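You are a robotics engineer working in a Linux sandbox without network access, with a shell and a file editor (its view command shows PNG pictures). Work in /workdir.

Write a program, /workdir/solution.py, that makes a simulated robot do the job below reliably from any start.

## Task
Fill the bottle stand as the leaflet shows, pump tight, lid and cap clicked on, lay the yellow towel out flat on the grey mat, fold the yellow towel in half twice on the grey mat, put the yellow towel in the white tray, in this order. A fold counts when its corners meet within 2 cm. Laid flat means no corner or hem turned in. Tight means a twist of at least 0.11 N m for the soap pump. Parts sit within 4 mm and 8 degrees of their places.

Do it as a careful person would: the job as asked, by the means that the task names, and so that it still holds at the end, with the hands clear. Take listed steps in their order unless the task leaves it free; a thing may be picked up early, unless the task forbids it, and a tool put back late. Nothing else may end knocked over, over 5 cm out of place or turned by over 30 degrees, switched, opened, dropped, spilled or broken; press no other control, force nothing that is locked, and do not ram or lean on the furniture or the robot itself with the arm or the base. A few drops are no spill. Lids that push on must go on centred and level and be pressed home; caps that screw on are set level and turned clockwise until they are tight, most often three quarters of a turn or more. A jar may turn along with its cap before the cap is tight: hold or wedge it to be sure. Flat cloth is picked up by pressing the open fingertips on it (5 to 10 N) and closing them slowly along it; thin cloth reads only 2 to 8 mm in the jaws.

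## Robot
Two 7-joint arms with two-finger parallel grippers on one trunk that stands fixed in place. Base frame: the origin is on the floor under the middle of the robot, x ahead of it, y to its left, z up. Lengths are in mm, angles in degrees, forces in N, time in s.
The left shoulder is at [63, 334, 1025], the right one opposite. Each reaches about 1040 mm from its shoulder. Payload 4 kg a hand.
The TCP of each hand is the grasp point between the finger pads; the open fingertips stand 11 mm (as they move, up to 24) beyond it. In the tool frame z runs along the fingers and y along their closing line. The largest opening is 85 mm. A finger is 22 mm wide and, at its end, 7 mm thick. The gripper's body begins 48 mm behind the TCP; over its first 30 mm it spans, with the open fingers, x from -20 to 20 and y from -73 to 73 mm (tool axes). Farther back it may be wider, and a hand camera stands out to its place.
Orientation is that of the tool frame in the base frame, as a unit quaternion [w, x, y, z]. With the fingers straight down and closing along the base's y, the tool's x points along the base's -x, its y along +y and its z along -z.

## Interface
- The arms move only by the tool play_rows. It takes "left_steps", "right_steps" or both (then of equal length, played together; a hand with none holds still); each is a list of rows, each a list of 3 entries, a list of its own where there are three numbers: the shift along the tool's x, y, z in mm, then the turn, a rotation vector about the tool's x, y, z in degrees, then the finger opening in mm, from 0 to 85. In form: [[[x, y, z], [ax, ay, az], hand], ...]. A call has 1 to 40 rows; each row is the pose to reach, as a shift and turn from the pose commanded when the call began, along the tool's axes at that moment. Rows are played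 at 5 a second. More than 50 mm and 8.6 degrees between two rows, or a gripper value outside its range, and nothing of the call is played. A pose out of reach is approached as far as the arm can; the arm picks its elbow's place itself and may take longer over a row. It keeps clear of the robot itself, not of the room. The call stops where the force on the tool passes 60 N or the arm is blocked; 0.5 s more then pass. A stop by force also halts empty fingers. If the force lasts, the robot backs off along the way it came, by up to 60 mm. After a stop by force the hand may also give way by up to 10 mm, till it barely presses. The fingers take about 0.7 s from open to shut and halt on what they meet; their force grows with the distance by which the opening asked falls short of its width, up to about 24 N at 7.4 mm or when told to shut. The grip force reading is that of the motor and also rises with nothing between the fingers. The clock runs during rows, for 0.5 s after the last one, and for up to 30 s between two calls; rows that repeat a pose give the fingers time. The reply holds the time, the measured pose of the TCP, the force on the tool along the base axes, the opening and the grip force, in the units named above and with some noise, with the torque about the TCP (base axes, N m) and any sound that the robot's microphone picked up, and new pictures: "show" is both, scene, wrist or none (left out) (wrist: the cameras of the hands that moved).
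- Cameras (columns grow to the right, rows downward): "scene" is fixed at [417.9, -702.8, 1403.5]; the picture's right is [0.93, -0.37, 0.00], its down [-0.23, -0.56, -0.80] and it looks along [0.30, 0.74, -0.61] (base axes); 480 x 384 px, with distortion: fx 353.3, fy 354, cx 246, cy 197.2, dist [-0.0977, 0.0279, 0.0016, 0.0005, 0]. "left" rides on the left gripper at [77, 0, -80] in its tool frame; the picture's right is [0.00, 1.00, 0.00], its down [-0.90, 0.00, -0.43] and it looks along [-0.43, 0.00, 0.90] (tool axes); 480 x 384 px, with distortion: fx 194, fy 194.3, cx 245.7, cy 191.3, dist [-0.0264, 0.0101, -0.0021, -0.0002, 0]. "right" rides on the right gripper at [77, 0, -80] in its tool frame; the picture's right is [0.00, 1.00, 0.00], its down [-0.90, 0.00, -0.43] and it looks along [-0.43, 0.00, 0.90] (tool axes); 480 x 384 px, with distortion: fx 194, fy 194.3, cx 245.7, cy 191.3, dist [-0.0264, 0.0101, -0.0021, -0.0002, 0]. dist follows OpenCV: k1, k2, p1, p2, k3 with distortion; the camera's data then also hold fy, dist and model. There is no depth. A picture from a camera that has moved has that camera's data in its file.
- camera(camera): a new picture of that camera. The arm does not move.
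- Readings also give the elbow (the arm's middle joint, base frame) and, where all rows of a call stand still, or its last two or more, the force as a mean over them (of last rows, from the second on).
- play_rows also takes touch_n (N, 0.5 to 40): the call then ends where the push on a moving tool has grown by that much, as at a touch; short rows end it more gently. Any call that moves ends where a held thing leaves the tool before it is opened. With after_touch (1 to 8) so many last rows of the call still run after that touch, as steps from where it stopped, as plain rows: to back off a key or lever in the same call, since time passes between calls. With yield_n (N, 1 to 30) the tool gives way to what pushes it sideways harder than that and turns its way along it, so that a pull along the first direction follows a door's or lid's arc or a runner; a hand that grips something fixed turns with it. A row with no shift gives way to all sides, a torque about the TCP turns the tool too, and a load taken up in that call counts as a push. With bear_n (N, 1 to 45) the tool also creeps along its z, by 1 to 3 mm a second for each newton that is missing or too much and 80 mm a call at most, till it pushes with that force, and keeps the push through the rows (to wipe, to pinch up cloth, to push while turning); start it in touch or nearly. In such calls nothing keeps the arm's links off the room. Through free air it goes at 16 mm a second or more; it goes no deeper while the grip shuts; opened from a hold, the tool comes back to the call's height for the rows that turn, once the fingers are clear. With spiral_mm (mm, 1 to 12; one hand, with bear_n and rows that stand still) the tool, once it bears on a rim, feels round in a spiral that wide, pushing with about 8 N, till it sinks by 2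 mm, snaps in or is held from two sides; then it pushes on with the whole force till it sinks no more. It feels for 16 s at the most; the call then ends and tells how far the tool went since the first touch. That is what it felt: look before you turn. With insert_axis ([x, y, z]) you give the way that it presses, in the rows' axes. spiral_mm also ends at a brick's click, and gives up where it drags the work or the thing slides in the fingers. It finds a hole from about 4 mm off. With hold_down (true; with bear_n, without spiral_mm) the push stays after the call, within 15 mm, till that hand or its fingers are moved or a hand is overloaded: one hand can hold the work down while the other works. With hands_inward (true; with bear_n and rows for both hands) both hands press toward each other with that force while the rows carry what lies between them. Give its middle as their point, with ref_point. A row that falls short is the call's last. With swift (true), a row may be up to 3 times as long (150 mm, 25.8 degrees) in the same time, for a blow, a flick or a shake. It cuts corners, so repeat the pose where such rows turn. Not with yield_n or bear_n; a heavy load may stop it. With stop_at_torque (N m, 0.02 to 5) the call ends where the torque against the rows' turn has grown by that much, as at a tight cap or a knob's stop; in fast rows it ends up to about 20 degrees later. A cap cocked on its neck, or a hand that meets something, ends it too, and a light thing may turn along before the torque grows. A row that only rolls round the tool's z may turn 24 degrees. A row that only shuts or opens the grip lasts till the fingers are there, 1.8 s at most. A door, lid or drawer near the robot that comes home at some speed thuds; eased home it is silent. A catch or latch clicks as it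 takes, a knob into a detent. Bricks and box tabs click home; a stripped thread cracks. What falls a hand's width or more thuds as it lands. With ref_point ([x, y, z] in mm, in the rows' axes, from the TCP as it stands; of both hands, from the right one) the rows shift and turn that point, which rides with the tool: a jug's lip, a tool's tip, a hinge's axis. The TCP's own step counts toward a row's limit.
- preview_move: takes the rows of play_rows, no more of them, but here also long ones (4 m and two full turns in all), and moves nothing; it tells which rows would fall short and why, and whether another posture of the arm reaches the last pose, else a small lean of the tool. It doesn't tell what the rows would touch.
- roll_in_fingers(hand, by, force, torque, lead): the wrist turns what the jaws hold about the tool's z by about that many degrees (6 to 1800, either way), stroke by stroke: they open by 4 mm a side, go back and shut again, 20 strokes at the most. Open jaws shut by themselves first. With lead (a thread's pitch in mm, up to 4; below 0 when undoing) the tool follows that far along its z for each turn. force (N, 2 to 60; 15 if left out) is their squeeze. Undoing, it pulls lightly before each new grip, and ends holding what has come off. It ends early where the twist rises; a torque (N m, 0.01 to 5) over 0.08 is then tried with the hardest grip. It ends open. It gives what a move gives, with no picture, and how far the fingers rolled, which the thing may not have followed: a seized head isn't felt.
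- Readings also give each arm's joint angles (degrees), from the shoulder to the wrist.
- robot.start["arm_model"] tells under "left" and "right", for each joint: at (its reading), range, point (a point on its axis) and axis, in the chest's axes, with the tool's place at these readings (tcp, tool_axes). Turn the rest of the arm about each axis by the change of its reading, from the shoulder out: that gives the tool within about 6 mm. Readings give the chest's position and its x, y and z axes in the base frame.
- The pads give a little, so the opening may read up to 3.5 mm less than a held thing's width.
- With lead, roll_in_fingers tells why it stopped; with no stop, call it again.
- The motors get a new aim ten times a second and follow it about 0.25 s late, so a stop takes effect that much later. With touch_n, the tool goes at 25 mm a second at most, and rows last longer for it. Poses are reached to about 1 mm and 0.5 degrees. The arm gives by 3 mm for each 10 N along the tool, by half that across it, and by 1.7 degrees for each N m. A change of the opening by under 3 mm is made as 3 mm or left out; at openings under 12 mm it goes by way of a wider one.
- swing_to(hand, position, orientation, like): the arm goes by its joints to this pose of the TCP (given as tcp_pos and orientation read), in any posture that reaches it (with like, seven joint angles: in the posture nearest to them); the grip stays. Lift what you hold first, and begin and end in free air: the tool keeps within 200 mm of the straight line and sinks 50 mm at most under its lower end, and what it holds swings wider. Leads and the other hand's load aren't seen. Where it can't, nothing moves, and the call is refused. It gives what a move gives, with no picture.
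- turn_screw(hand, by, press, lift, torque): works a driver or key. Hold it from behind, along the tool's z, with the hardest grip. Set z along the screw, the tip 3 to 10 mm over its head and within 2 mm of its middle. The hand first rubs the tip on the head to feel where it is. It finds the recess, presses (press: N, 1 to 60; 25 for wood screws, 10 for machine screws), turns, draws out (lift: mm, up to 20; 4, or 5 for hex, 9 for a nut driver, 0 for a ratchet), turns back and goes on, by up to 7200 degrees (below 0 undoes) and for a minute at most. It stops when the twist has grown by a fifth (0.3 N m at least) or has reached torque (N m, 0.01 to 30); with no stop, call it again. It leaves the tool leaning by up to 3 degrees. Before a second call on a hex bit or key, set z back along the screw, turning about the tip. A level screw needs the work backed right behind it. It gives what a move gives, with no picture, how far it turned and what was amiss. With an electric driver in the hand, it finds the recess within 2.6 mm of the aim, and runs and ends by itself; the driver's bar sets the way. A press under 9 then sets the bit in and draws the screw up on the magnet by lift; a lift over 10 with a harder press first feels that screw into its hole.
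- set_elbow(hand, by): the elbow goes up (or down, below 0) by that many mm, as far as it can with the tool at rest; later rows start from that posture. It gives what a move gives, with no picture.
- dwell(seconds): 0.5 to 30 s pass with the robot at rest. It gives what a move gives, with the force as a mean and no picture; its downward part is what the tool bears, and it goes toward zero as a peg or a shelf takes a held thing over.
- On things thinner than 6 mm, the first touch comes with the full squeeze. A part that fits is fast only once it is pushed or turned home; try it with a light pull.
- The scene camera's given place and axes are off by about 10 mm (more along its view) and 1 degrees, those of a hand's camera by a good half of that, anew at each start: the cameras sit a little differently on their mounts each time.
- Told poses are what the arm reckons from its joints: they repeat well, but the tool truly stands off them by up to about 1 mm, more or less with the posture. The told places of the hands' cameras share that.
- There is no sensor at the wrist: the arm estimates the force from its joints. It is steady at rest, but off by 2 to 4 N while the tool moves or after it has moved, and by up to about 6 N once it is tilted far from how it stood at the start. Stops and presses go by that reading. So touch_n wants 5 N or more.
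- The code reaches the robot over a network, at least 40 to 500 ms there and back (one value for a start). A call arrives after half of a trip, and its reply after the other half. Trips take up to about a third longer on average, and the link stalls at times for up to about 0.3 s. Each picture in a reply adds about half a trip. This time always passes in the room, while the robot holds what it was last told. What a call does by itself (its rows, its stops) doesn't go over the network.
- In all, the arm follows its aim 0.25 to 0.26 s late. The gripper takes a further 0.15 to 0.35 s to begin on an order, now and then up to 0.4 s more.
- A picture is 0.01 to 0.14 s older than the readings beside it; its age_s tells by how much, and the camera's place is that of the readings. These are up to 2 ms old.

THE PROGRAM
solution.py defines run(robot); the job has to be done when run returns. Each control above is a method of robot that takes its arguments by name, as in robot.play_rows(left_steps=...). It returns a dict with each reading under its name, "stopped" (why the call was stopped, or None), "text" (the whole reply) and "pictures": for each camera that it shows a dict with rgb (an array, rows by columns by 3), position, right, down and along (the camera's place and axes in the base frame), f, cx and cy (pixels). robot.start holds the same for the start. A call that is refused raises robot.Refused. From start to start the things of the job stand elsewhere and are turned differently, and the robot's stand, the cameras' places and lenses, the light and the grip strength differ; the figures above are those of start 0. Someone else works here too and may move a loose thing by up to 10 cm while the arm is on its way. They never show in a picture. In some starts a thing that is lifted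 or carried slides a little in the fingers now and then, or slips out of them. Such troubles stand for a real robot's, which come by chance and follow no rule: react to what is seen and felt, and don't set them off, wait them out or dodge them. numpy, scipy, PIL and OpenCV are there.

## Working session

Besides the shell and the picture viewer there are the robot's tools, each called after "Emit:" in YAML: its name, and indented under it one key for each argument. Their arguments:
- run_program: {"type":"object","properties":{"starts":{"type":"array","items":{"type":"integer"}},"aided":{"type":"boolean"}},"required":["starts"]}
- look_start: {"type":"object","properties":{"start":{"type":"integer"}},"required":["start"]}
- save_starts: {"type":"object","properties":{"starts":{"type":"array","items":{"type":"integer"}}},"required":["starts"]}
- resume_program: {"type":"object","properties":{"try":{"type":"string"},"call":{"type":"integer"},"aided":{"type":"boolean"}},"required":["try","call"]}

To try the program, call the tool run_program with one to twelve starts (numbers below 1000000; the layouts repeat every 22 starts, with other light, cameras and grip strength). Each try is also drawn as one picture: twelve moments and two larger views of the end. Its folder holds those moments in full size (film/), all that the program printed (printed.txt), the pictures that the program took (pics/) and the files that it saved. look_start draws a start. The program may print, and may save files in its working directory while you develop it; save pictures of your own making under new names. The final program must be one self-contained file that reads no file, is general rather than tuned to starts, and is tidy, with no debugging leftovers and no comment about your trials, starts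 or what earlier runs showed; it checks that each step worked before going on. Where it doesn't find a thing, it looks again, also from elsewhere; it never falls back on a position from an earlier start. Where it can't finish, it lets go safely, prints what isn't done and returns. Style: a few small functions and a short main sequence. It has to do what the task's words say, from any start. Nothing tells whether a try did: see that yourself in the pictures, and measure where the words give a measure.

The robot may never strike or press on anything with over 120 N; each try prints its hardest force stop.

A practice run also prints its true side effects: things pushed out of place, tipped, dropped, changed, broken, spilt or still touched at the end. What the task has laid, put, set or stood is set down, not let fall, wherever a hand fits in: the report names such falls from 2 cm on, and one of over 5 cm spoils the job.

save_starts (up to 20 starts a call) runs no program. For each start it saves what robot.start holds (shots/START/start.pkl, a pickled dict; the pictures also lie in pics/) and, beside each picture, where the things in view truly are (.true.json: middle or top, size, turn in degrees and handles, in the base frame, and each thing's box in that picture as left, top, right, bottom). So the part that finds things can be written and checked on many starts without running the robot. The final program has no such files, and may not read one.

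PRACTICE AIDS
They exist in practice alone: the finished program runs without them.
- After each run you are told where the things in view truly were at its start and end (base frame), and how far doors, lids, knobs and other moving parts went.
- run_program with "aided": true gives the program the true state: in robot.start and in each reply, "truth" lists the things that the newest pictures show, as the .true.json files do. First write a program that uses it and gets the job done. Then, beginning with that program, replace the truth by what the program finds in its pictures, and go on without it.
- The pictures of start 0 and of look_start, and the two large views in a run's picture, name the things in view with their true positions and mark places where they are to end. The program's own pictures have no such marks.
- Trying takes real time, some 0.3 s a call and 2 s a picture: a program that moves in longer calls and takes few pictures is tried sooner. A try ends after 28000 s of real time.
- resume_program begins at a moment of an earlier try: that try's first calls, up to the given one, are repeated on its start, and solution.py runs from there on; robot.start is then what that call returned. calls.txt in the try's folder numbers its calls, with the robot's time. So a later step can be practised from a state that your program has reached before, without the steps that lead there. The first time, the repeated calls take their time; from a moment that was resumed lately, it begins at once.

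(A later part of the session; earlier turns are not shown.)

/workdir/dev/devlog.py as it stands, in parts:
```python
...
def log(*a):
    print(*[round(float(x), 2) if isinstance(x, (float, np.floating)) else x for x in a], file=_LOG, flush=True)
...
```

Emit:
run_program:
  starts: [0,8,3,18,14,16,5,21,2,7,28,34]
  aided: true

```text
start 0: the program ran to its end; ended at 578 s after 282 calls; force stops 0; side effects: none; picture: runs/021_start0/film.png
truly, at the start (base frame, mm): soap bottle middle [667.0, 529.0, 791.0], turned -99.0 degrees; freshener jar middle [548.0, 472.0, 767.0], turned 105.0 degrees; gargle bottle middle [617.0, 323.0, 784.0], turned 79.0 degrees; soap pump middle [675.0, 447.0, 763.0], turned -154.0 degrees; vented lid middle [633.0, 634.0, 749.0], turned 169.0 degrees; dosing cap middle [539.0, 321.0, 752.0], turned -68.0 degrees; yellow towel middle [925.0, -164.0, 758.0], its own corners [[898.0, -189.0, 743.0], [948.0, -261.0, 743.0], [961.0, -50.0, 743.0], [773.0, -96.0, 748.0]], 39% lying open; grey mat top [715.0, 90.0, 744.0], turned -90.0 degrees; white tray top [632.0, -280.0, 744.0], turned -87.0 degrees; pump holder middle [655.0, 410.0, 791.0], turned -90.0 degrees; white tray middle [632.0, -280.0, 752.0], turned -87.0 degrees; bottle stand middle [760.0, 413.0, 753.0], turned -90.0 degrees
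truly, at the end (base frame, mm): soap bottle middle [667.0, 529.0, 791.0], turned -99.0 degrees; freshener jar middle [548.0, 472.0, 767.0], turned 105.0 degrees; gargle bottle middle [617.0, 323.0, 784.0], turned 79.0 degrees; soap pump middle [675.0, 447.0, 763.0], turned -154.0 degrees; vented lid middle [633.0, 634.0, 749.0], turned 169.0 degrees; dosing cap middle [539.0, 321.0, 752.0], turned -68.0 degrees; yellow towel middle [799.0, 86.0, 756.0], its own corners [[903.0, 148.0, 747.0], [883.0, 7.0, 747.0], [892.0, 39.0, 760.0], [900.0, 149.0, 756.0]], 37% lying open; grey mat top [715.0, 90.0, 744.0], turned -90.0 degrees; white tray top [632.0, -280.0, 744.0], turned -87.0 degrees; white tray middle [632.0, -280.0, 752.0], turned -87.0 degrees; pump holder middle [655.0, 410.0, 791.0], turned -90.0 degrees; bottle stand middle [760.0, 413.0, 753.0], turned -90.0 degrees

start 8: the program ran to its end; ended at 567 s after 257 calls; force stops 0; side effects: none; picture: runs/021_start8/film.png
truly, at the start (base frame, mm): soap bottle middle [655.0, 498.0, 791.0], turned -90.0 degrees; freshener jar middle [569.0, 585.0, 767.0], turned -96.0 degrees; gargle bottle middle [630.0, 341.0, 784.0], turned -102.0 degrees; soap pump middle [487.0, 556.0, 752.0], turned 155.0 degrees; vented lid middle [567.0, 498.0, 749.0], turned -141.0 degrees; dosing cap middle [536.0, 361.0, 752.0], turned -123.0 degrees; yellow towel middle [943.0, -196.0, 760.0], its own corners [[909.0, -218.0, 743.0], [985.0, -288.0, 743.0], [978.0, -51.0, 744.0], [808.0, -168.0, 743.0]], 35% lying open; grey mat top [715.0, 90.0, 744.0], turned -90.0 degrees; white tray top [637.0, -283.0, 744.0], turned -88.0 degrees; white tray middle [637.0, -283.0, 752.0], turned -88.0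 degrees
truly, at the end (base frame, mm): soap bottle middle [655.0, 498.0, 791.0], turned -90.0 degrees; freshener jar middle [569.0, 585.0, 767.0], turned -96.0 degrees; gargle bottle middle [630.0, 341.0, 784.0], turned -102.0 degrees; soap pump middle [487.0, 556.0, 752.0], turned 155.0 degrees; vented lid middle [567.0, 498.0, 749.0], turned -141.0 degrees; dosing cap middle [536.0, 361.0, 752.0], turned -123.0 degrees; yellow towel middle [805.0, 89.0, 756.0], its own corners [[915.0, 157.0, 752.0], [901.0, 164.0, 756.0], [886.0, 15.0, 759.0], [891.0, -1.0, 748.0]], 40% lying open; grey mat top [715.0, 90.0, 744.0], turned -90.0 degrees; white tray top [637.0, -283.0, 744.0], turned -88.0 degrees; white tray middle [637.0, -283.0, 752.0], turned -88.0 degrees; pump holder middle [655.0, 410.0, 791.0], turned -90.0 degrees; bottle stand middle [760.0, 413.0, 753.0], turned -90.0 degrees

start 3: the program ran to its end; ended at 575 s after 278 calls; force stops 0; side effects: none; picture: runs/021_start3/film.png
truly, at the start (base frame, mm): soap bottle middle [681.0, 643.0, 791.0], turned 97.0 degrees; freshener jar middle [547.0, 464.0, 767.0], turned 97.0 degrees; gargle bottle middle [639.0, 309.0, 784.0], turned -121.0 degrees; soap pump middle [632.0, 415.0, 752.0], turned -64.0 degrees; vented lid middle [557.0, 321.0, 749.0], turned -113.0 degrees; dosing cap middle [671.0, 530.0, 752.0], turned 136.0 degrees; yellow towel middle [937.0, -196.0, 757.0], its own corners [[906.0, -217.0, 743.0], [943.0, -298.0, 744.0], [1008.0, -88.0, 743.0], [791.0, -118.0, 744.0]], 40% lying open; grey mat top [715.0, 90.0, 744.0], turned -90.0 degrees; white tray top [637.0, -268.0, 744.0], turned -94.0 degrees; pump holder middle [658.0, 411.0, 791.0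], turned -93.0 degrees; white tray middle [637.0, -268.0, 752.0], turned -94.0 degrees; bottle stand middle [760.0, 413.0, 753.0], turned -90.0 degrees
truly, at the end (base frame, mm): soap bottle middle [681.0, 643.0, 791.0], turned 97.0 degrees; freshener jar middle [547.0, 464.0, 767.0], turned 97.0 degrees; gargle bottle middle [639.0, 309.0, 784.0], turned -121.0 degrees; soap pump middle [632.0, 415.0, 752.0], turned -64.0 degrees; vented lid middle [557.0, 321.0, 749.0], turned -113.0 degrees; dosing cap middle [671.0, 530.0, 752.0], turned 136.0 degrees; yellow towel middle [617.0, 96.0, 754.0], its own corners [[660.0, -53.0, 757.0], [715.0, -46.0, 747.0], [651.0, 233.0, 747.0], [669.0, 250.0, 759.0]], 50% lying open; grey mat top [715.0, 90.0, 744.0], turned -90.0 degrees; white tray top [637.0, -268.0, 744.0], turned -94.0 degrees; white tray middle [637.0, -268.0, 752.0], turned -94.0 degrees; pump holder middle [658.0, 411.0, 791.0], turned -93.0 degrees; bottle stand middle [760.0, 413.0, 753.0], turned -90.0 degrees

start 18: the program ran to its end; ended at 576 s after 247 calls; force stops 0; side effects: none; picture: runs/021_start18/film.png
truly, at the start (base frame, mm): soap bottle middle [870.0, -208.0, 791.0], turned 21.0 degrees; freshener jar middle [721.0, -88.0, 767.0], turned 125.0 degrees; gargle bottle middle [628.0, -300.0, 784.0], turned -141.0 degrees; soap pump middle [662.0, -124.0, 752.0], turned -132.0 degrees; vented lid middle [548.0, -178.0, 749.0], turned -21.0 degrees; dosing cap middle [583.0, -250.0, 752.0], turned -177.0 degrees; yellow towel middle [468.0, -842.0, 758.0], its own corners [[424.0, -835.0, 743.0], [402.0, -918.0, 743.0], [593.0, -803.0, 743.0], [414.0, -684.0, 749.0]], 41% lying open; grey mat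 top [499.0, -513.0, 744.0], turned -135.0 degrees; white tray top [182.0, -719.0, 744.0], turned -138.0 degrees; pump holder middle [679.0, -192.0, 791.0], turned -140.0 degrees; white tray middle [182.0, -719.0, 752.0], turned -138.0 degrees
truly, at the end (base frame, mm): soap bottle middle [870.0, -208.0, 791.0], turned 21.0 degrees; freshener jar middle [721.0, -88.0, 767.0], turned 125.0 degrees; gargle bottle middle [628.0, -300.0, 784.0], turned -141.0 degrees; soap pump middle [662.0, -124.0, 752.0], turned -132.0 degrees; vented lid middle [548.0, -178.0, 749.0], turned -21.0 degrees; dosing cap middle [583.0, -250.0, 752.0], turned -177.0 degrees; yellow towel middle [424.0, -525.0, 754.0], its own corners [[315.0, -519.0, 754.0], [419.0, -537.0, 747.0], [474.0, -710.0, 747.0], [271.0, -506.0, 747.0]], 51% lying open; grey mat top [499.0, -513.0, 744.0], turned -135.0 degrees; white tray top [182.0, -719.0, 744.0], turned -138.0 degrees; white tray middle [182.0, -719.0, 752.0], turned -138.0 degrees

start 14: the program ran to its end; ended at 567 s after 256 calls; force stops 0; side effects: none; picture: runs/021_start14/film.png
truly, at the start (base frame, mm): soap bottle middle [716.0, 581.0, 791.0], turned -30.0 degrees; freshener jar middle [602.0, 572.0, 767.0], turned -112.0 degrees; gargle bottle middle [674.0, 338.0, 784.0], turned -87.0 degrees; soap pump middle [641.0, 454.0, 752.0], turned -179.0 degrees; vented lid middle [544.0, 434.0, 749.0], turned -53.0 degrees; dosing cap middle [580.0, 341.0, 752.0], turned 131.0 degrees; yellow towel middle [934.0, -191.0, 760.0], its own corners [[894.0, -226.0, 743.0], [979.0, -285.0, 743.0], [978.0, -50.0, 745.0], [804.0, -179.0, 743.0]], 34% lying open; grey mat top [715.0, 90.0, 744.0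], turned -90.0 degrees; white tray top [636.0, -261.0, 744.0], turned -89.0 degrees; pump holder middle [633.0, 431.0, 791.0], turned -95.0 degrees; bottle stand middle [760.0, 413.0, 753.0], turned -90.0 degrees; white tray middle [636.0, -261.0, 752.0], turned -89.0 degrees
truly, at the end (base frame, mm): soap bottle middle [716.0, 581.0, 791.0], turned -30.0 degrees; freshener jar middle [602.0, 572.0, 767.0], turned -112.0 degrees; gargle bottle middle [671.0, 340.0, 784.0], turned -93.0 degrees; soap pump middle [641.0, 454.0, 752.0], turned -179.0 degrees; vented lid middle [544.0, 434.0, 749.0], turned -53.0 degrees; dosing cap middle [580.0, 341.0, 752.0], turned 131.0 degrees; yellow towel middle [695.0, 85.0, 747.0], its own corners [[543.0, 231.0, 752.0], [830.0, 252.0, 750.0], [849.0, -64.0, 749.0], [554.0, -75.0, 749.0]], 99% lying open; grey mat top [715.0, 90.0, 744.0], turned -90.0 degrees; white tray top [637.0, -261.0, 744.0], turned -88.0 degrees; white tray middle [637.0, -261.0, 752.0], turned -88.0 degrees; pump holder middle [633.0, 431.0, 791.0], turned -95.0 degrees; bottle stand middle [760.0, 413.0, 753.0], turned -90.0 degrees

start 16: the program ran to its end; ended at 614 s after 292 calls; force stops 0; side effects: none; picture: runs/021_start16/film.png
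truly, at the start (base frame, mm): soap bottle middle [646.0, 610.0, 791.0], turned -53.0 degrees; freshener jar middle [560.0, 464.0, 767.0], turned -85.0 degrees; gargle bottle middle [682.0, 491.0, 784.0], turned -82.0 degrees; soap pump middle [649.0, 333.0, 759.0], turned 47.0 degrees; vented lid middle [544.0, 585.0, 749.0], turned -47.0 degrees; dosing cap middle [534.0, 382.0, 752.0], turned -116.0 degrees; yellow towel middle [901.0, -219.0, 758.0], its own corners [[878.0, -246.0, 743.0], [927.0, -320.0, 744.0], [959.0, -92.0, 745.0], [749.0, -146.0, 744.0]], 36% lying open; grey mat top [715.0, 90.0, 744.0], turned -90.0 degrees; white tray top [625.0, -278.0, 744.0], turned -89.0 degrees; pump holder middle [655.0, 410.0, 791.0], turned -90.0 degrees; bottle stand middle [760.0, 413.0, 753.0], turned -90.0 degrees; white tray middle [625.0, -278.0, 752.0], turned -89.0 degrees
truly, at the end (base frame, mm): soap bottle middle [646.0, 610.0, 791.0], turned -53.0 degrees; freshener jar middle [560.0, 464.0, 767.0], turned -85.0 degrees; gargle bottle middle [682.0, 491.0, 784.0], turned -82.0 degrees; soap pump middle [649.0, 333.0, 759.0], turned 47.0 degrees; vented lid middle [544.0, 585.0, 749.0], turned -47.0 degrees; dosing cap middle [534.0, 382.0, 752.0], turned -116.0 degrees; yellow towel middle [777.0, 183.0, 758.0], its own corners [[826.0, 282.0, 753.0], [820.0, 278.0, 747.0], [820.0, 256.0, 773.0], [823.0, 275.0, 765.0]], 27% lying open; grey mat top [715.0, 90.0, 744.0], turned -90.0 degrees; white tray top [611.0, -328.0, 744.0], turned -89.0 degrees; pump holder middle [655.0, 410.0, 791.0], turned -90.0 degrees; bottle stand middle [760.0, 413.0, 753.0], turned -90.0 degrees; white tray middle [611.0, -328.0, 752.0], turned -89.0 degrees

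start 5: the program ran to its end; ended at 573 s after 278 calls; force stops 0; side effects: none; picture: runs/021_start5/film.png
truly, at the start (base frame, mm): soap bottle middle [637.0, 380.0, 791.0], turned 61.0 degrees; freshener jar middle [591.0, 291.0, 767.0], turned -81.0 degrees; gargle bottle middle [621.0, 130.0, 784.0], turned -76.0 degrees; soap pump middle [508.0, 372.0, 752.0], turned 103.0 degrees; vented lid middle [541.0, 189.0, 749.0], turned -83.0 degrees; dosing cap middle [539.0, 113.0, 752.0], turned -142.0 degrees; yellow towel middle [944.0, -442.0, 759.0], its own corners [[912.0, -443.0, 743.0], [939.0, -536.0, 743.0], [1068.0, -354.0, 744.0], [847.0, -320.0, 744.0]], 39% lying open; grey mat top [715.0, -110.0, 744.0], turned -90.0 degrees; white tray top [626.0, -435.0, 744.0], turned -91.0 degrees; pump holder middle [655.0, 210.0, 791.0], turned -90.0 degrees; white tray middle [626.0, -435.0, 752.0], turned -91.0 degrees; bottle stand middle [760.0, 213.0, 753.0], turned -90.0 degrees
truly, at the end (base frame, mm): soap bottle middle [637.0, 380.0, 791.0], turned 61.0 degrees; freshener jar middle [591.0, 291.0, 767.0], turned -81.0 degrees; gargle bottle middle [621.0, 130.0, 784.0], turned -76.0 degrees; soap pump middle [508.0, 372.0, 752.0], turned 103.0 degrees; vented lid middle [541.0, 189.0, 749.0], turned -83.0 degrees; dosing cap middle [539.0, 113.0, 752.0], turned -142.0 degrees; yellow towel middle [617.0, -413.0, 757.0], its own corners [[691.0, -343.0, 764.0], [685.0, -353.0, 770.0], [684.0, -331.0, 748.0], [688.0, -331.0, 759.0]], 26% lying open; grey mat top [715.0, -110.0, 744.0], turned -90.0 degrees; white tray top [626.0, -435.0, 744.0], turned -91.0 degrees; white tray middle [626.0, -435.0, 752.0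], turned -91.0 degrees; pump holder middle [655.0, 210.0, 791.0], turned -90.0 degrees

start 21: the program ran to its end; ended at 199 s after 98 calls; force stops 0; side effects: none; picture: runs/021_start21/film.png
truly, at the start (base frame, mm): soap bottle middle [703.0, -115.0, 791.0], turned 159.0 degrees; freshener jar middle [627.0, -170.0, 767.0], turned -114.0 degrees; gargle bottle middle [905.0, -186.0, 784.0], turned -131.0 degrees; soap pump middle [739.0, -181.0, 752.0], turned 41.0 degrees; vented lid middle [635.0, -296.0, 749.0], turned -168.0 degrees; dosing cap middle [577.0, -244.0, 752.0], turned 150.0 degrees; yellow towel middle [436.0, -889.0, 759.0], its own corners [[386.0, -865.0, 743.0], [368.0, -952.0, 743.0], [582.0, -913.0, 745.0], [446.0, -743.0, 743.0]], 36% lying open; grey mat top [499.0, -513.0, 744.0], turned -135.0 degrees; white tray top [197.0, -708.0, 744.0], turned -137.0 degrees
truly, at the end (base frame, mm): soap bottle middle [703.0, -115.0, 791.0], turned 159.0 degrees; freshener jar middle [627.0, -170.0, 767.0], turned -114.0 degrees; gargle bottle middle [905.0, -186.0, 784.0], turned -131.0 degrees; soap pump middle [739.0, -181.0, 752.0], turned 41.0 degrees; vented lid middle [635.0, -296.0, 749.0], turned -168.0 degrees; dosing cap middle [577.0, -244.0, 752.0], turned 150.0 degrees; yellow towel middle [209.0, -706.0, 756.0], its own corners [[218.0, -598.0, 747.0], [199.0, -614.0, 771.0], [205.0, -607.0, 759.0], [237.0, -600.0, 753.0]], 28% lying open; grey mat top [499.0, -513.0, 744.0], turned -135.0 degrees; white tray top [197.0, -708.0, 744.0], turned -137.0 degrees; white tray middle [197.0, -708.0, 752.0], turned -137.0 degrees

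start 2: the program ran to its end; ended at 594 s after 298 calls; force stops 0; side effects: none; picture: runs/021_start2/film.png
truly, at the start (base frame, mm): soap bottle middle [693.0, 617.0, 791.0], turned 82.0 degrees; freshener jar middle [666.0, 503.0, 767.0], turned 101.0 degrees; gargle bottle middle [634.0, 327.0, 784.0], turned 13.0 degrees; soap pump middle [638.0, 427.0, 759.0], turned -29.0 degrees; vented lid middle [546.0, 441.0, 749.0], turned -177.0 degrees; dosing cap middle [566.0, 360.0, 752.0], turned 143.0 degrees; yellow towel middle [877.0, -195.0, 760.0], its own corners [[849.0, -217.0, 743.0], [896.0, -289.0, 743.0], [902.0, -82.0, 748.0], [740.0, -127.0, 774.0]], 35% lying open; grey mat top [715.0, 90.0, 744.0], turned -90.0 degrees; white tray top [645.0, -245.0, 744.0], turned -90.0 degrees; white tray middle [645.0, -245.0, 752.0], turned -90.0 degrees; pump holder middle [670.0, 428.0, 791.0], turned -78.0 degrees; bottle stand middle [760.0, 413.0, 753.0], turned -90.0 degrees
truly, at the end (base frame, mm): soap bottle middle [693.0, 617.0, 791.0], turned 82.0 degrees; gargle bottle middle [634.0, 327.0, 784.0], turned 13.0 degrees; soap pump middle [638.0, 427.0, 759.0], turned -29.0 degrees; vented lid middle [546.0, 441.0, 749.0], turned -177.0 degrees; dosing cap middle [566.0, 360.0, 752.0], turned 143.0 degrees; yellow towel middle [758.0, 25.0, 761.0], its own corners [[815.0, 136.0, 767.0], [851.0, -116.0, 765.0], [793.0, 126.0, 751.0], [792.0, 141.0, 751.0]], 35% lying open; grey mat top [715.0, 90.0, 744.0], turned -90.0 degrees; white tray top [732.0, 81.0, 748.0], turned -80.0 degrees; white tray middle [732.0, 81.0, 756.0], turned -80.0 degrees

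start 7: the program ran to its end; ended at 567 s after 251 calls; force stops 0; side effects: none; picture: runs/021_start7/film.png
truly, at the start (base frame, mm): soap bottle middle [535.0, 387.0, 791.0], turned -85.0 degrees; freshener jar middle [692.0, 607.0, 767.0], turned -52.0 degrees; gargle bottle middle [667.0, 321.0, 784.0], turned -94.0 degrees; soap pump middle [665.0, 468.0, 752.0], turned 41.0 degrees; vented lid middle [586.0, 583.0, 749.0], turned 122.0 degrees; dosing cap middle [549.0, 454.0, 752.0], turned 0.0 degrees; yellow towel middle [940.0, -180.0, 759.0], its own corners [[910.0, -195.0, 743.0], [945.0, -278.0, 743.0], [1005.0, -63.0, 744.0], [793.0, -103.0, 746.0]], 36% lying open; grey mat top [715.0, 90.0, 744.0], turned -90.0 degrees; white tray top [640.0, -284.0, 744.0], turned -88.0 degrees; white tray middle [640.0, -284.0, 752.0], turned -88.0 degrees
truly, at the end (base frame, mm): soap bottle middle [535.0, 387.0, 791.0], turned -85.0 degrees; freshener jar middle [692.0, 607.0, 767.0], turned -52.0 degrees; gargle bottle middle [667.0, 321.0, 784.0], turned -94.0 degrees; soap pump middle [665.0, 468.0, 752.0], turned 41.0 degrees; vented lid middle [586.0, 583.0, 749.0], turned 122.0 degrees; dosing cap middle [549.0, 454.0, 752.0], turned 0.0 degrees; yellow towel middle [783.0, 85.0, 751.0], its own corners [[867.0, 237.0, 758.0], [843.0, 246.0, 747.0], [849.0, -72.0, 747.0], [858.0, -68.0, 750.0]], 52% lying open; grey mat top [715.0, 90.0, 744.0], turned -90.0 degrees; white tray top [640.0, -283.0, 744.0], turned -88.0 degrees; white tray middle [640.0, -283.0, 752.0], turned -88.0 degrees; pump holder middle [649.0, 399.0, 791.0], turned -100.0 degrees; bottle stand middle [760.0, 413.0, 753.0], turned -90.0 degrees

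start 28: the program ran to its end; ended at 908 s after 363 calls; force stops 0; side effects: none; picture: runs/021_start28/film.png
truly, at the start (base frame, mm): soap bottle middle [681.0, 462.0, 791.0], turned -5.0 degrees; freshener jar middle [702.0, 629.0, 767.0], turned 99.0 degrees; gargle bottle middle [670.0, 343.0, 784.0], turned -67.0 degrees; soap pump middle [582.0, 332.0, 811.0], turned -96.0 degrees; vented lid middle [554.0, 425.0, 749.0], turned 46.0 degrees; dosing cap middle [538.0, 529.0, 752.0], turned -80.0 degrees; yellow towel middle [945.0, -211.0, 761.0], its own corners [[906.0, -226.0, 743.0], [973.0, -305.0, 743.0], [1001.0, -77.0, 743.0], [830.0, -128.0, 743.0]], 33% lying open; grey mat top [715.0, 90.0, 744.0], turned -90.0 degrees; white tray top [632.0, -256.0, 744.0], turned -95.0 degrees; pump holder middle [591.0, 331.0, 791.0], turned -96.0 degrees; white tray middle [632.0, -256.0, 752.0], turned -95.0 degrees; bottle stand middle [760.0, 413.0, 753.0], turned -90.0 degrees
truly, at the end (base frame, mm): soap bottle middle [760.0, 479.0, 797.0], turned -90.0 degrees; freshener jar middle [760.0, 411.0, 773.0], turned -89.0 degrees; gargle bottle middle [759.0, 345.0, 790.0], turned -89.0 degrees; soap pump middle [769.0, 479.0, 818.0], turned 90.0 degrees; vented lid middle [760.0, 411.0, 801.0], turned -89.0 degrees; dosing cap middle [759.0, 345.0, 826.0], turned -81.0 degrees; yellow towel middle [945.0, -211.0, 761.0], its own corners [[906.0, -226.0, 743.0], [973.0, -305.0, 743.0], [1001.0, -77.0, 743.0], [830.0, -128.0, 743.0]], 33% lying open; grey mat top [715.0, 90.0, 744.0], turned -90.0 degrees; white tray top [632.0, -256.0, 744.0], turned -95.0 degrees; pump holder middle [591.0, 331.0, 791.0], turned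 -96.0 degrees; bottle stand middle [759.0, 413.0, 753.0], turned -90.0 degrees; leaflet middle [1022.0, 441.0, 873.0], turned -81.0 degrees; white tray middle [632.0, -256.0, 752.0], turned -95.0 degrees

start 34: the program ran to its end; ended at 683 s after 313 calls; force stops 0; side effects: none; picture: runs/021_start34/film.png
truly, at the start (base frame, mm): soap bottle middle [557.0, 550.0, 791.0], turned 27.0 degrees; freshener jar middle [706.0, 628.0, 767.0], turned -136.0 degrees; gargle bottle middle [675.0, 358.0, 784.0], turned -102.0 degrees; soap pump middle [656.0, 474.0, 764.0], turned 114.0 degrees; vented lid middle [541.0, 412.0, 749.0], turned -80.0 degrees; dosing cap middle [500.0, 335.0, 752.0], turned 142.0 degrees; yellow towel middle [877.0, -194.0, 760.0], its own corners [[849.0, -217.0, 743.0], [897.0, -289.0, 743.0], [902.0, -82.0, 748.0], [737.0, -126.0, 773.0]], 35% lying open; grey mat top [715.0, 90.0, 744.0], turned -90.0 degrees; white tray top [637.0, -245.0, 744.0], turned -86.0 degrees; pump holder middle [656.0, 446.0, 791.0], turned -84.0 degrees; bottle stand middle [760.0, 413.0, 753.0], turned -90.0 degrees; white tray middle [637.0, -245.0, 752.0], turned -86.0 degrees
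truly, at the end (base frame, mm): soap bottle middle [762.0, 479.0, 797.0], turned -90.0 degrees; freshener jar middle [761.0, 411.0, 773.0], turned -90.0 degrees; gargle bottle middle [761.0, 345.0, 790.0], turned -89.0 degrees; soap pump middle [771.0, 479.0, 818.0], turned 88.0 degrees; vented lid middle [541.0, 412.0, 749.0], turned -80.0 degrees; dosing cap middle [500.0, 335.0, 752.0], turned 142.0 degrees; yellow towel middle [877.0, -194.0, 760.0], its own corners [[849.0, -217.0, 743.0], [897.0, -289.0, 743.0], [902.0, -82.0, 748.0], [737.0, -126.0, 773.0]], 35% lying open; grey mat top [715.0, 90.0, 744.0], turned -90.0 degrees; white tray top [637.0, -245.0, 744.0], turned -86.0 degrees; pump holder middle [656.0, 446.0, 791.0], turned -84.0 degrees; bottle stand middle [761.0, 414.0, 753.0], turned -90.0 degrees; white tray middle [637.0, -245.0, 752.0], turned -86.0 degrees
Trying again: a move stopped: stopped in row 4 (left hand): the held thing left the tool; the commanded pose is now the measured one.
```

```bash
cd /workdir; for s in 28 34; do echo "== $s"; grep -E "STROKE|TURNED|LAG|LIFTED|TOP|TROUBLE|INSERT soap pump|PRESS soap pump|TRUTH inspect soap pump|Traceback|Error" runs/021_start$s/log.txt | cut -c1-130 | sed -E 's/^STROKE (\S+ \S+ \S+ nozzle \S+ \S+).*/S \1/; s/^TURNED (\S+ \S+).*\] (\[[^]]*\])$/  T \1 \2/' | awk '/^S /{printf "%s",$0; next} {print}' ; done; tail -12 runs/021_start34/log.txt | cut -c1-250
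```

```text
== 28
TRUTH inspect soap pump err [ 0.2  0.  -0.2] yaw 0.59 true [582.0, 332.0, 811.0] -96.0 0
INSERT soap pump [-0.  -0.8  2.3] [-0.3 -0.2 -0.1] [0.3 1.4 1.2]
PRESS soap pump [ 0.1 -0.8  2.2] [-1.7  1.   8.4]
TRUTH inspect soap pump err [0.8 1.2 0.2] yaw -0.48 true [768.0, 478.0, 824.0] 89.0 0
S -178.62 6 28 nozzle 178.52 30.4LIFTED [-0.3 -0.6 -3.5] 30.4
  T -97.54 False [ 0.3  3.  -1.1]
S -81.08 6 58 nozzle 80.98 30.7LIFTED [-0.1  1.1 -1. ] 30.7
  T -81.04 False [-1.1  1.5  0. ]
TRUTH inspect soap pump err [-0.1  0.3  0.5] yaw 0.42 true [749.0, 479.0, 822.0] -90.0 0
LAG -178.58 0.48 [ 0.1 -0.2 -1.1]
S -742.5 6 30 nozzle 0.42 30.4  T -99.86 False [ 1.1  1.2 -2.1]
S -642.64 6 70 nozzle -99.44 30.7  T -139.72 False [-0.3  1.7 -1.5]
S -502.92 6 -29 nozzle 120.84 30.4  T -40.98 False [ 1.2  0.6 -1.1]
S -461.94 6 70 nozzle 79.86 30.7  T -139.5 False [ 0.4  1.8 -1.4]
S -322.44 6 -30 nozzle -59.64 30.7  T -40.38 False [ 0.9  0.5 -0.1]
S -282.06 6 70 nozzle -100.01 30.7  T -138.81 False [-0.3  3.2 -3.7]
S -143.25 6 -29 nozzle 121.18 30.7  T -39.85 False [ 0.8  1.4 -2.6]
S -103.4 6 58 nozzle 81.33 45.2TRUTH inspect soap pump err [-0.6  1.5  0.1] yaw -0.2 true [769.0, 479.0, 818.0] 90.0 0
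LAG -639.1 98.47 [-0.1  0.4 -5.4]
TOP vented lid 64.99 [-0.8  0.3  1.4] [ 0.1  0.  -1. ]
TOP 16 False 64.5 [-4.5  0.  16. ]
TOP 24 False 64.31 [-7.7 -0.2 24.1]
TOP 32 False 64.02 [-9.6 -0.4 32.5]
TOP dosing cap 92.8 [-2.3  0.4  1.8] [ 0.1 -0.  -1. ]
TOP 16 False 92.41 [-3.8  0.4 16. ]
TOP 24 False 92.51 [-6.2  0.4 24.8]
TOP 32 False 92.43 [-7.1  1.7 31.6]
== 34
TROUBLE a move stopped: stopped in row 4 (left hand): the held thing left the tool; the commanded pose is now the measured one
TRUTH inspect soap pump err [0.4 1.  2. ] yaw -116.61 true [656.0, 474.0, 764.0] 114.0 100
INSERT soap pump [0.2 0.8 7.9] [-0.4 -0.4  0.4] [ 0.6  1.5 -0.2]
PRESS soap pump [0.1 0.8 7.8] [0.6 1.5 8.3]
TRUTH inspect soap pump err [0.8 1.7 1.2] yaw 0.43 true [767.0, 484.0, 831.0] 147.0 6
INSERT soap pump [ 0.8 -0.4  1.1] [ 0.5 -0.2  0.1] [2.  2.3 1.5]
TRUTH inspect soap pump err [ 0.9 -0.   0.7] yaw -0.32 true [770.0, 478.0, 824.0] 89.0 0
S -178.68 6 29 nozzle 178.68 30.4LIFTED [ 0.1  0.7 -2.3] 30.4
  T -98.95 False [ 0.5  2.1 -0.7]
S -79.73 6 57 nozzle 79.73 30.8LIFTED [ 1.3  0.7 -2.3] 30.8
  T -79.9 False [-0.9  1.5 -0.8]
TRUTH inspect soap pump err [0.8 1.  0.1] yaw 0.22 true [751.0, 478.0, 823.0] -90.0 0
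LAG -178.85 0.39 [-0.2 -0.1 -0.7]
S -742.5 6 30 nozzle 0.22 30.4  T -100.15 False [ 0.6  0.9 -1.4]
S -642.35 6 70 nozzle -99.93 30.8  T -140.46 False [-0.1  1.8 -0.8]
S -501.89 6 -31 nozzle 119.61 30.8  T -38.6 False [ 0.8  0.6 -1. ]
S -463.29 6 70 nozzle 81.01 30.8  T -140.23 False [-0.2  2.4 -1.5]
S -323.05 6 -29 nozzle -59.23 30.8  T -41.32 False [1.2 0.6 0. ]
S -281.73 6 70 nozzle -100.55 30.8  T -138.83 False [-1.2  3.3 -3.2]
S -142.9 6 -30 nozzle 120.62 30.8  T -38.54 False [ 0.9  0.7 -1.6]
S -104.35 6 59 nozzle 82.08 46.0Traceback (most recent call last):
  File "solution.py", line 305, in call
    self.reply = getattr(self.robot, control)(hand=hand.name, **arguments)
                 ~~~~~~~~~~~~~~~~~~~~~~~~~~~~^^^^^^^^^^^^^^^^^^^^^^^^^^^^^
  File "solution.py", line 1671, in call
    r = getattr(s._r, name)(**kw)
           ~~~~~~~~~~~~^^
Refused: it found no way there; nothing moved
```

```bash
cd /workdir; cat > tools/tw.py <<'E'
import sys, re, json
run = sys.argv[1]
for st in sys.argv[2:]:
    out = []
    for l in open(f'/workdir/runs/{run}_start{st}/log.txt'):
        w = l.split()
        if not w: continue
        if w[0] == 'TRIAL': out.append(f'\n T{w[1]}@{float(w[2]):.0f}')
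        elif w[0] == 'SEEN': out.append(f'[{w[1]}:{w[2]}]')
        elif w[0] == 'PLAN' and w[1] in ('lay','drag','fold','tray'): out.append(w[1][0].upper())
        elif w[0] == 'PINCH': out.append('(' + ','.join(re.findall(r'[\d.]+', l)) + ')')
        elif w[0] == 'TROUBLE': out.append('!' + ' '.join(w[1:])[-18:] + '!')
        elif w[0][:6] == 'UNFOLD': out.append('U' + w[0][-1] + ''.join(w[1:3]).replace('.0',''))
        elif w[0] in ('F1', 'F2', 'F3'):
            d = json.loads(l[3:]); out.append(f"{w[0]}{d.get('v','')}={d.get('spread','')}".replace(' ', ''))
        elif w[0].startswith('Traceback'): out.append('CRASH')
    print('==', st, ' '.join(out).replace('] ',']').replace(' (','(').replace(' [','['))
E
python3 tools/tw.py 021 0 8 3 18 14 16 5 21 2 7
```

```text
== 0 
 T1@73[38:0.39]D(4.3)[51:0.97]F(4.3,4.7)[70:0.51]F1B=(10.8)(10.8)(11.5)(10.8) !r is not to be had! 
 T2@190[102:0.35]D(8.3)[113:0.38]D(8.3)[124:0.4]D(8.3)[137:0.31]L(8.6,4.7)[152:0.31]D(8.3)[163:0.31]D(9.7)[176:0.36]D(4.3)[189:0.45]D(6.1)[202:0.46]L(4.0,4.0)[220:1.0]F(4.7,4.3)[239:0.51]F1C=(7.9)(10.1)(10.8)(10.4) !r is not to be had! 
 T3@553[271:0.35]D(8.3)[282:0.37]
== 8 
 T1@76[38:0.35]D(3.6)[51:0.76]L(4.3,6.0)[69:0.99]F(4.3,4.3)[88:0.52]F1C=(9.7)(11.2)(10.8)(9.9) !r is not to be had! 
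 T2@259[120:0.35]D(8.4)[131:0.38]D(4.3)[146:0.42]L(3.6,4.8)[164:0.68]L(4.3,4.8)[182:0.99]F(3.2,3.2)[201:0.52]F1D=(8.0)(9.9)(10.8)(10.4) !r is not to be had! 
 T3@510[233:0.36]D(8.4)[244:0.38]D(10.8)[257:0.4]
== 3 
 T1@72[38:0.4]D(3.8)[51:0.97]F(3.8,5.9)[70:0.51]F1D=(5.6) U1 
 T2@160[82:0.65]L(5.6,3.8)[100:0.99]F(5.6,3.8)[119:0.51]F1A=(0.0)(0.0)(7.3)(10.1) !r is not to be had! 
 T3@290[151:0.42]D(8.0)[162:0.45]D(7.7)[173:0.48]L(4.9,4.9)[191:0.45]L(3.8,4.9)[209:0.44]L(8.8,5.2)[224:0.45]L(4.5,2.4)[242:0.44]L(6.3,6.3)[260:0.44]L(5.9,3.5)[278:0.5]
== 18 
 T1@50[24:0.41]D(3.6)[36:0.95]F(4.0,6.0)[55:0.52]F1A=(0.0)(8.8)(10.3)(10.3) !r is not to be had! 
 T2@174[87:0.39]D(12.0)[98:0.41]L(7.6,5.5) !pped: out of reach! 
 T3@228[116:0.43]L(4.0,7.6)[131:0.45]L(4.3,3.6)[149:1.0]F(5.2,5.2) !pped: out of reach! 
 T4@370[171:0.51]L(6.5,2.9)[189:0.53]L(5.5,2.9)[207:1.0]F(4.3,3.6) !pped: out of reach! 
 T5@515[229:0.52]L(5.5,3.6)[247:0.51]
== 14 
 T1@74[38:0.34]D(3.7)[51:0.75]L(4.1,4.1)[69:0.99]F(4.1,4.4)[88:0.51]F1B= F(6.8)[103:0.27]F2C=22 T(8.2)[116:0.26]F3hang=[22,34]T(7.5)[129:0.29]F3wipe=[34,48]T(8.2)[142:0.26]F3deep=[48,88]!bad move! 
 T2@300[146:0.26]D(11.9)[157:0.26]D(11.9)[170:0.27]D(13.3)[183:0.32]L(4.4,2.7)[201:0.96]L(4.4,7.1)[220:0.73]L(4.4,4.1)[238:0.95]L(4.8,4.1)[256:0.99]
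== 16 
 T1@73[38:0.36]D(3.8)[51:0.84]L(4.5,5.9)[69:0.99]F(3.8,3.8)[88:0.52]F1C= F(6.3)[105:0.26]F2D=22 T(8.4)[118:0.27]F3wipe=[22,23]T(8.4)[131:0.26]F3hang=[23,32]T(7.3)[144:0.27]F3drag=[32,47]T(0.0) !layer of the towel![157:0.27]F3edge=[47,48]!off the mat! 
 T2@333[161:0.27]D(6.3)[174:0.45]L(8.8,3.8)[189:0.45]L(3.8,3.8)[207:0.45]L(8.8,6.6)[222:0.45]L(3.1,2.8)[240:0.99]F(2.8,6.6)[259:0.51]F1D= F(2.8) !layer of the towel![275:0.5]F(7.3)[292:0.27]F2C=26
== 5 
 T1@79[38:0.39]D(4.3)[50:0.79]L(4.3,4.3)[68:1.0]F(4.3,4.9)[87:0.52]F1D= F(7.6)[102:0.27]F2A=31 T(8.8)[114:0.26]F3drag=[31,22]T(13.1)[126:0.24]F3deep=[22,46]T(10.8)[138:0.27]F3pin=[46,42]T(9.5)[151:0.24]F3corner=[42,43](6.8)[163:0.46]U2[12,15]F !t lie within reach![167:0.46]F !t lie within reach![171:0.46]F !t lie within reach![175:0.46](4.3) U1 
 T2@395[187:0.54]L(4.3,2.9)[204:1.0]F(4.3,4.3)[223:0.51]F1A= F(2.0) !layer of the towel![237:0.5]F(3.6) !layer of the towel![251:0.49]F(8.8)[266:0.26]F2A=15 T(8.8)[278:0.26]F3drag=[15,22]
== 21 
 T1@50[24:0.36]D(3.9)[36:0.96]F(2.3,5.1)[55:0.52]F1A= F(2.7) !layer of the towel![69:0.51]F(6.2)[86:0.27]F2D=26 T(6.6) CRASH
== 2 
 T1@71[38:0.35]D(6.4)[51:0.62]D(5.9)[64:0.38]L(7.7,9.2)[79:0.38]L(6.4,9.7)[97:0.32]L(4.8,3.3)[115:0.86]L(3.3,3.3)[133:1.0]F(4.0,4.4)[152:0.5]F1B= F(7.7)[169:0.26]F2D=27 T(8.8)[182:0.28]F3deep=[27,29]T(10.3)[195:0.26]F3hang=[29,47]T(7.3)[208:0.26]F3wipe=[47,35]T(14.7)[221:0.27]F3edge=[35,41](14.1)(16.1)(5.3)[249:0.49]U2[8,20]F(4.0) !layer of the towel![264:0.48]F(4.0) !layer of the towel![278:0.48]F(6.4)[294:0.35]F2D=263 !bad second fold! 
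 T2@589[298:0.35]
== 7 
 T1@82[38:0.36]D(2.3)[51:0.97]F(4.1,4.3)[70:0.51]F1C= F(2.3) !layer of the towel![86:0.5]F(2.9) !layer of the towel![102:0.49]F(6.7)[119:0.26]F2D=15 T(0.0) !layer of the towel![132:0.26]F3drag=[15,16]T(4.1) !layer of the towel![143:0.27]F3wipe=[16,17]T(10.4)[157:0.29]F3edge=[17,79]!bad move! 
 T2@354[161:0.29]D(11.3)[172:0.29]D(8.4)[183:0.28]D(7.5)[196:0.36]L(4.1,4.1)[214:0.97]L(4.1,3.2)[232:1.0]F(4.1,3.2)[251:0.52]F1D=
```

```bash
cd /workdir; ls; ls dev tools; wc -l dev/*.py
```

```text
__pycache__
dev
pics
runs
shots
solution.py
start0
tools
viz
dev:
base0.py
devlog.py
lib.py
m_geometry.py
m_motion.py
m_stand.py
m_things.py
m_towel.py
m_view.py
old2_motion.py
old2_view.py
old_motion.py
old_towel.py
x1.py
x10.py
x11.py
x12.py
x2.py
x3.py
x4.py
x5.py
x6.py
x7.py
x8.py
x9.py
xc.py
xt.py

tools:
build.sh
crops.py
l2.sh
lg.sh
mont.py
nozzle.py
ortho.py
ov.py
plantest.py
sum.sh
tw.py
vm.py
zoom.py
    31 dev/base0.py
    47 dev/devlog.py
    30 dev/lib.py
   164 dev/m_geometry.py
   220 dev/m_motion.py
   491 dev/m_stand.py
   115 dev/m_things.py
   474 dev/m_towel.py
   188 dev/m_view.py
   273 dev/old2_motion.py
   190 dev/old2_view.py
   177 dev/old_motion.py
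   363 dev/old_towel.py
    23 dev/x1.py
     9 dev/x10.py
    15 dev/x11.py
    17 dev/x12.py
    34 dev/x2.py
    62 dev/x3.py
    63 dev/x4.py
    78 dev/x5.py
    80 dev/x6.py
    34 dev/x7.py
    30 dev/x8.py
    40 dev/x9.py
    77 dev/xc.py
    88 dev/xt.py
  3413 total
```

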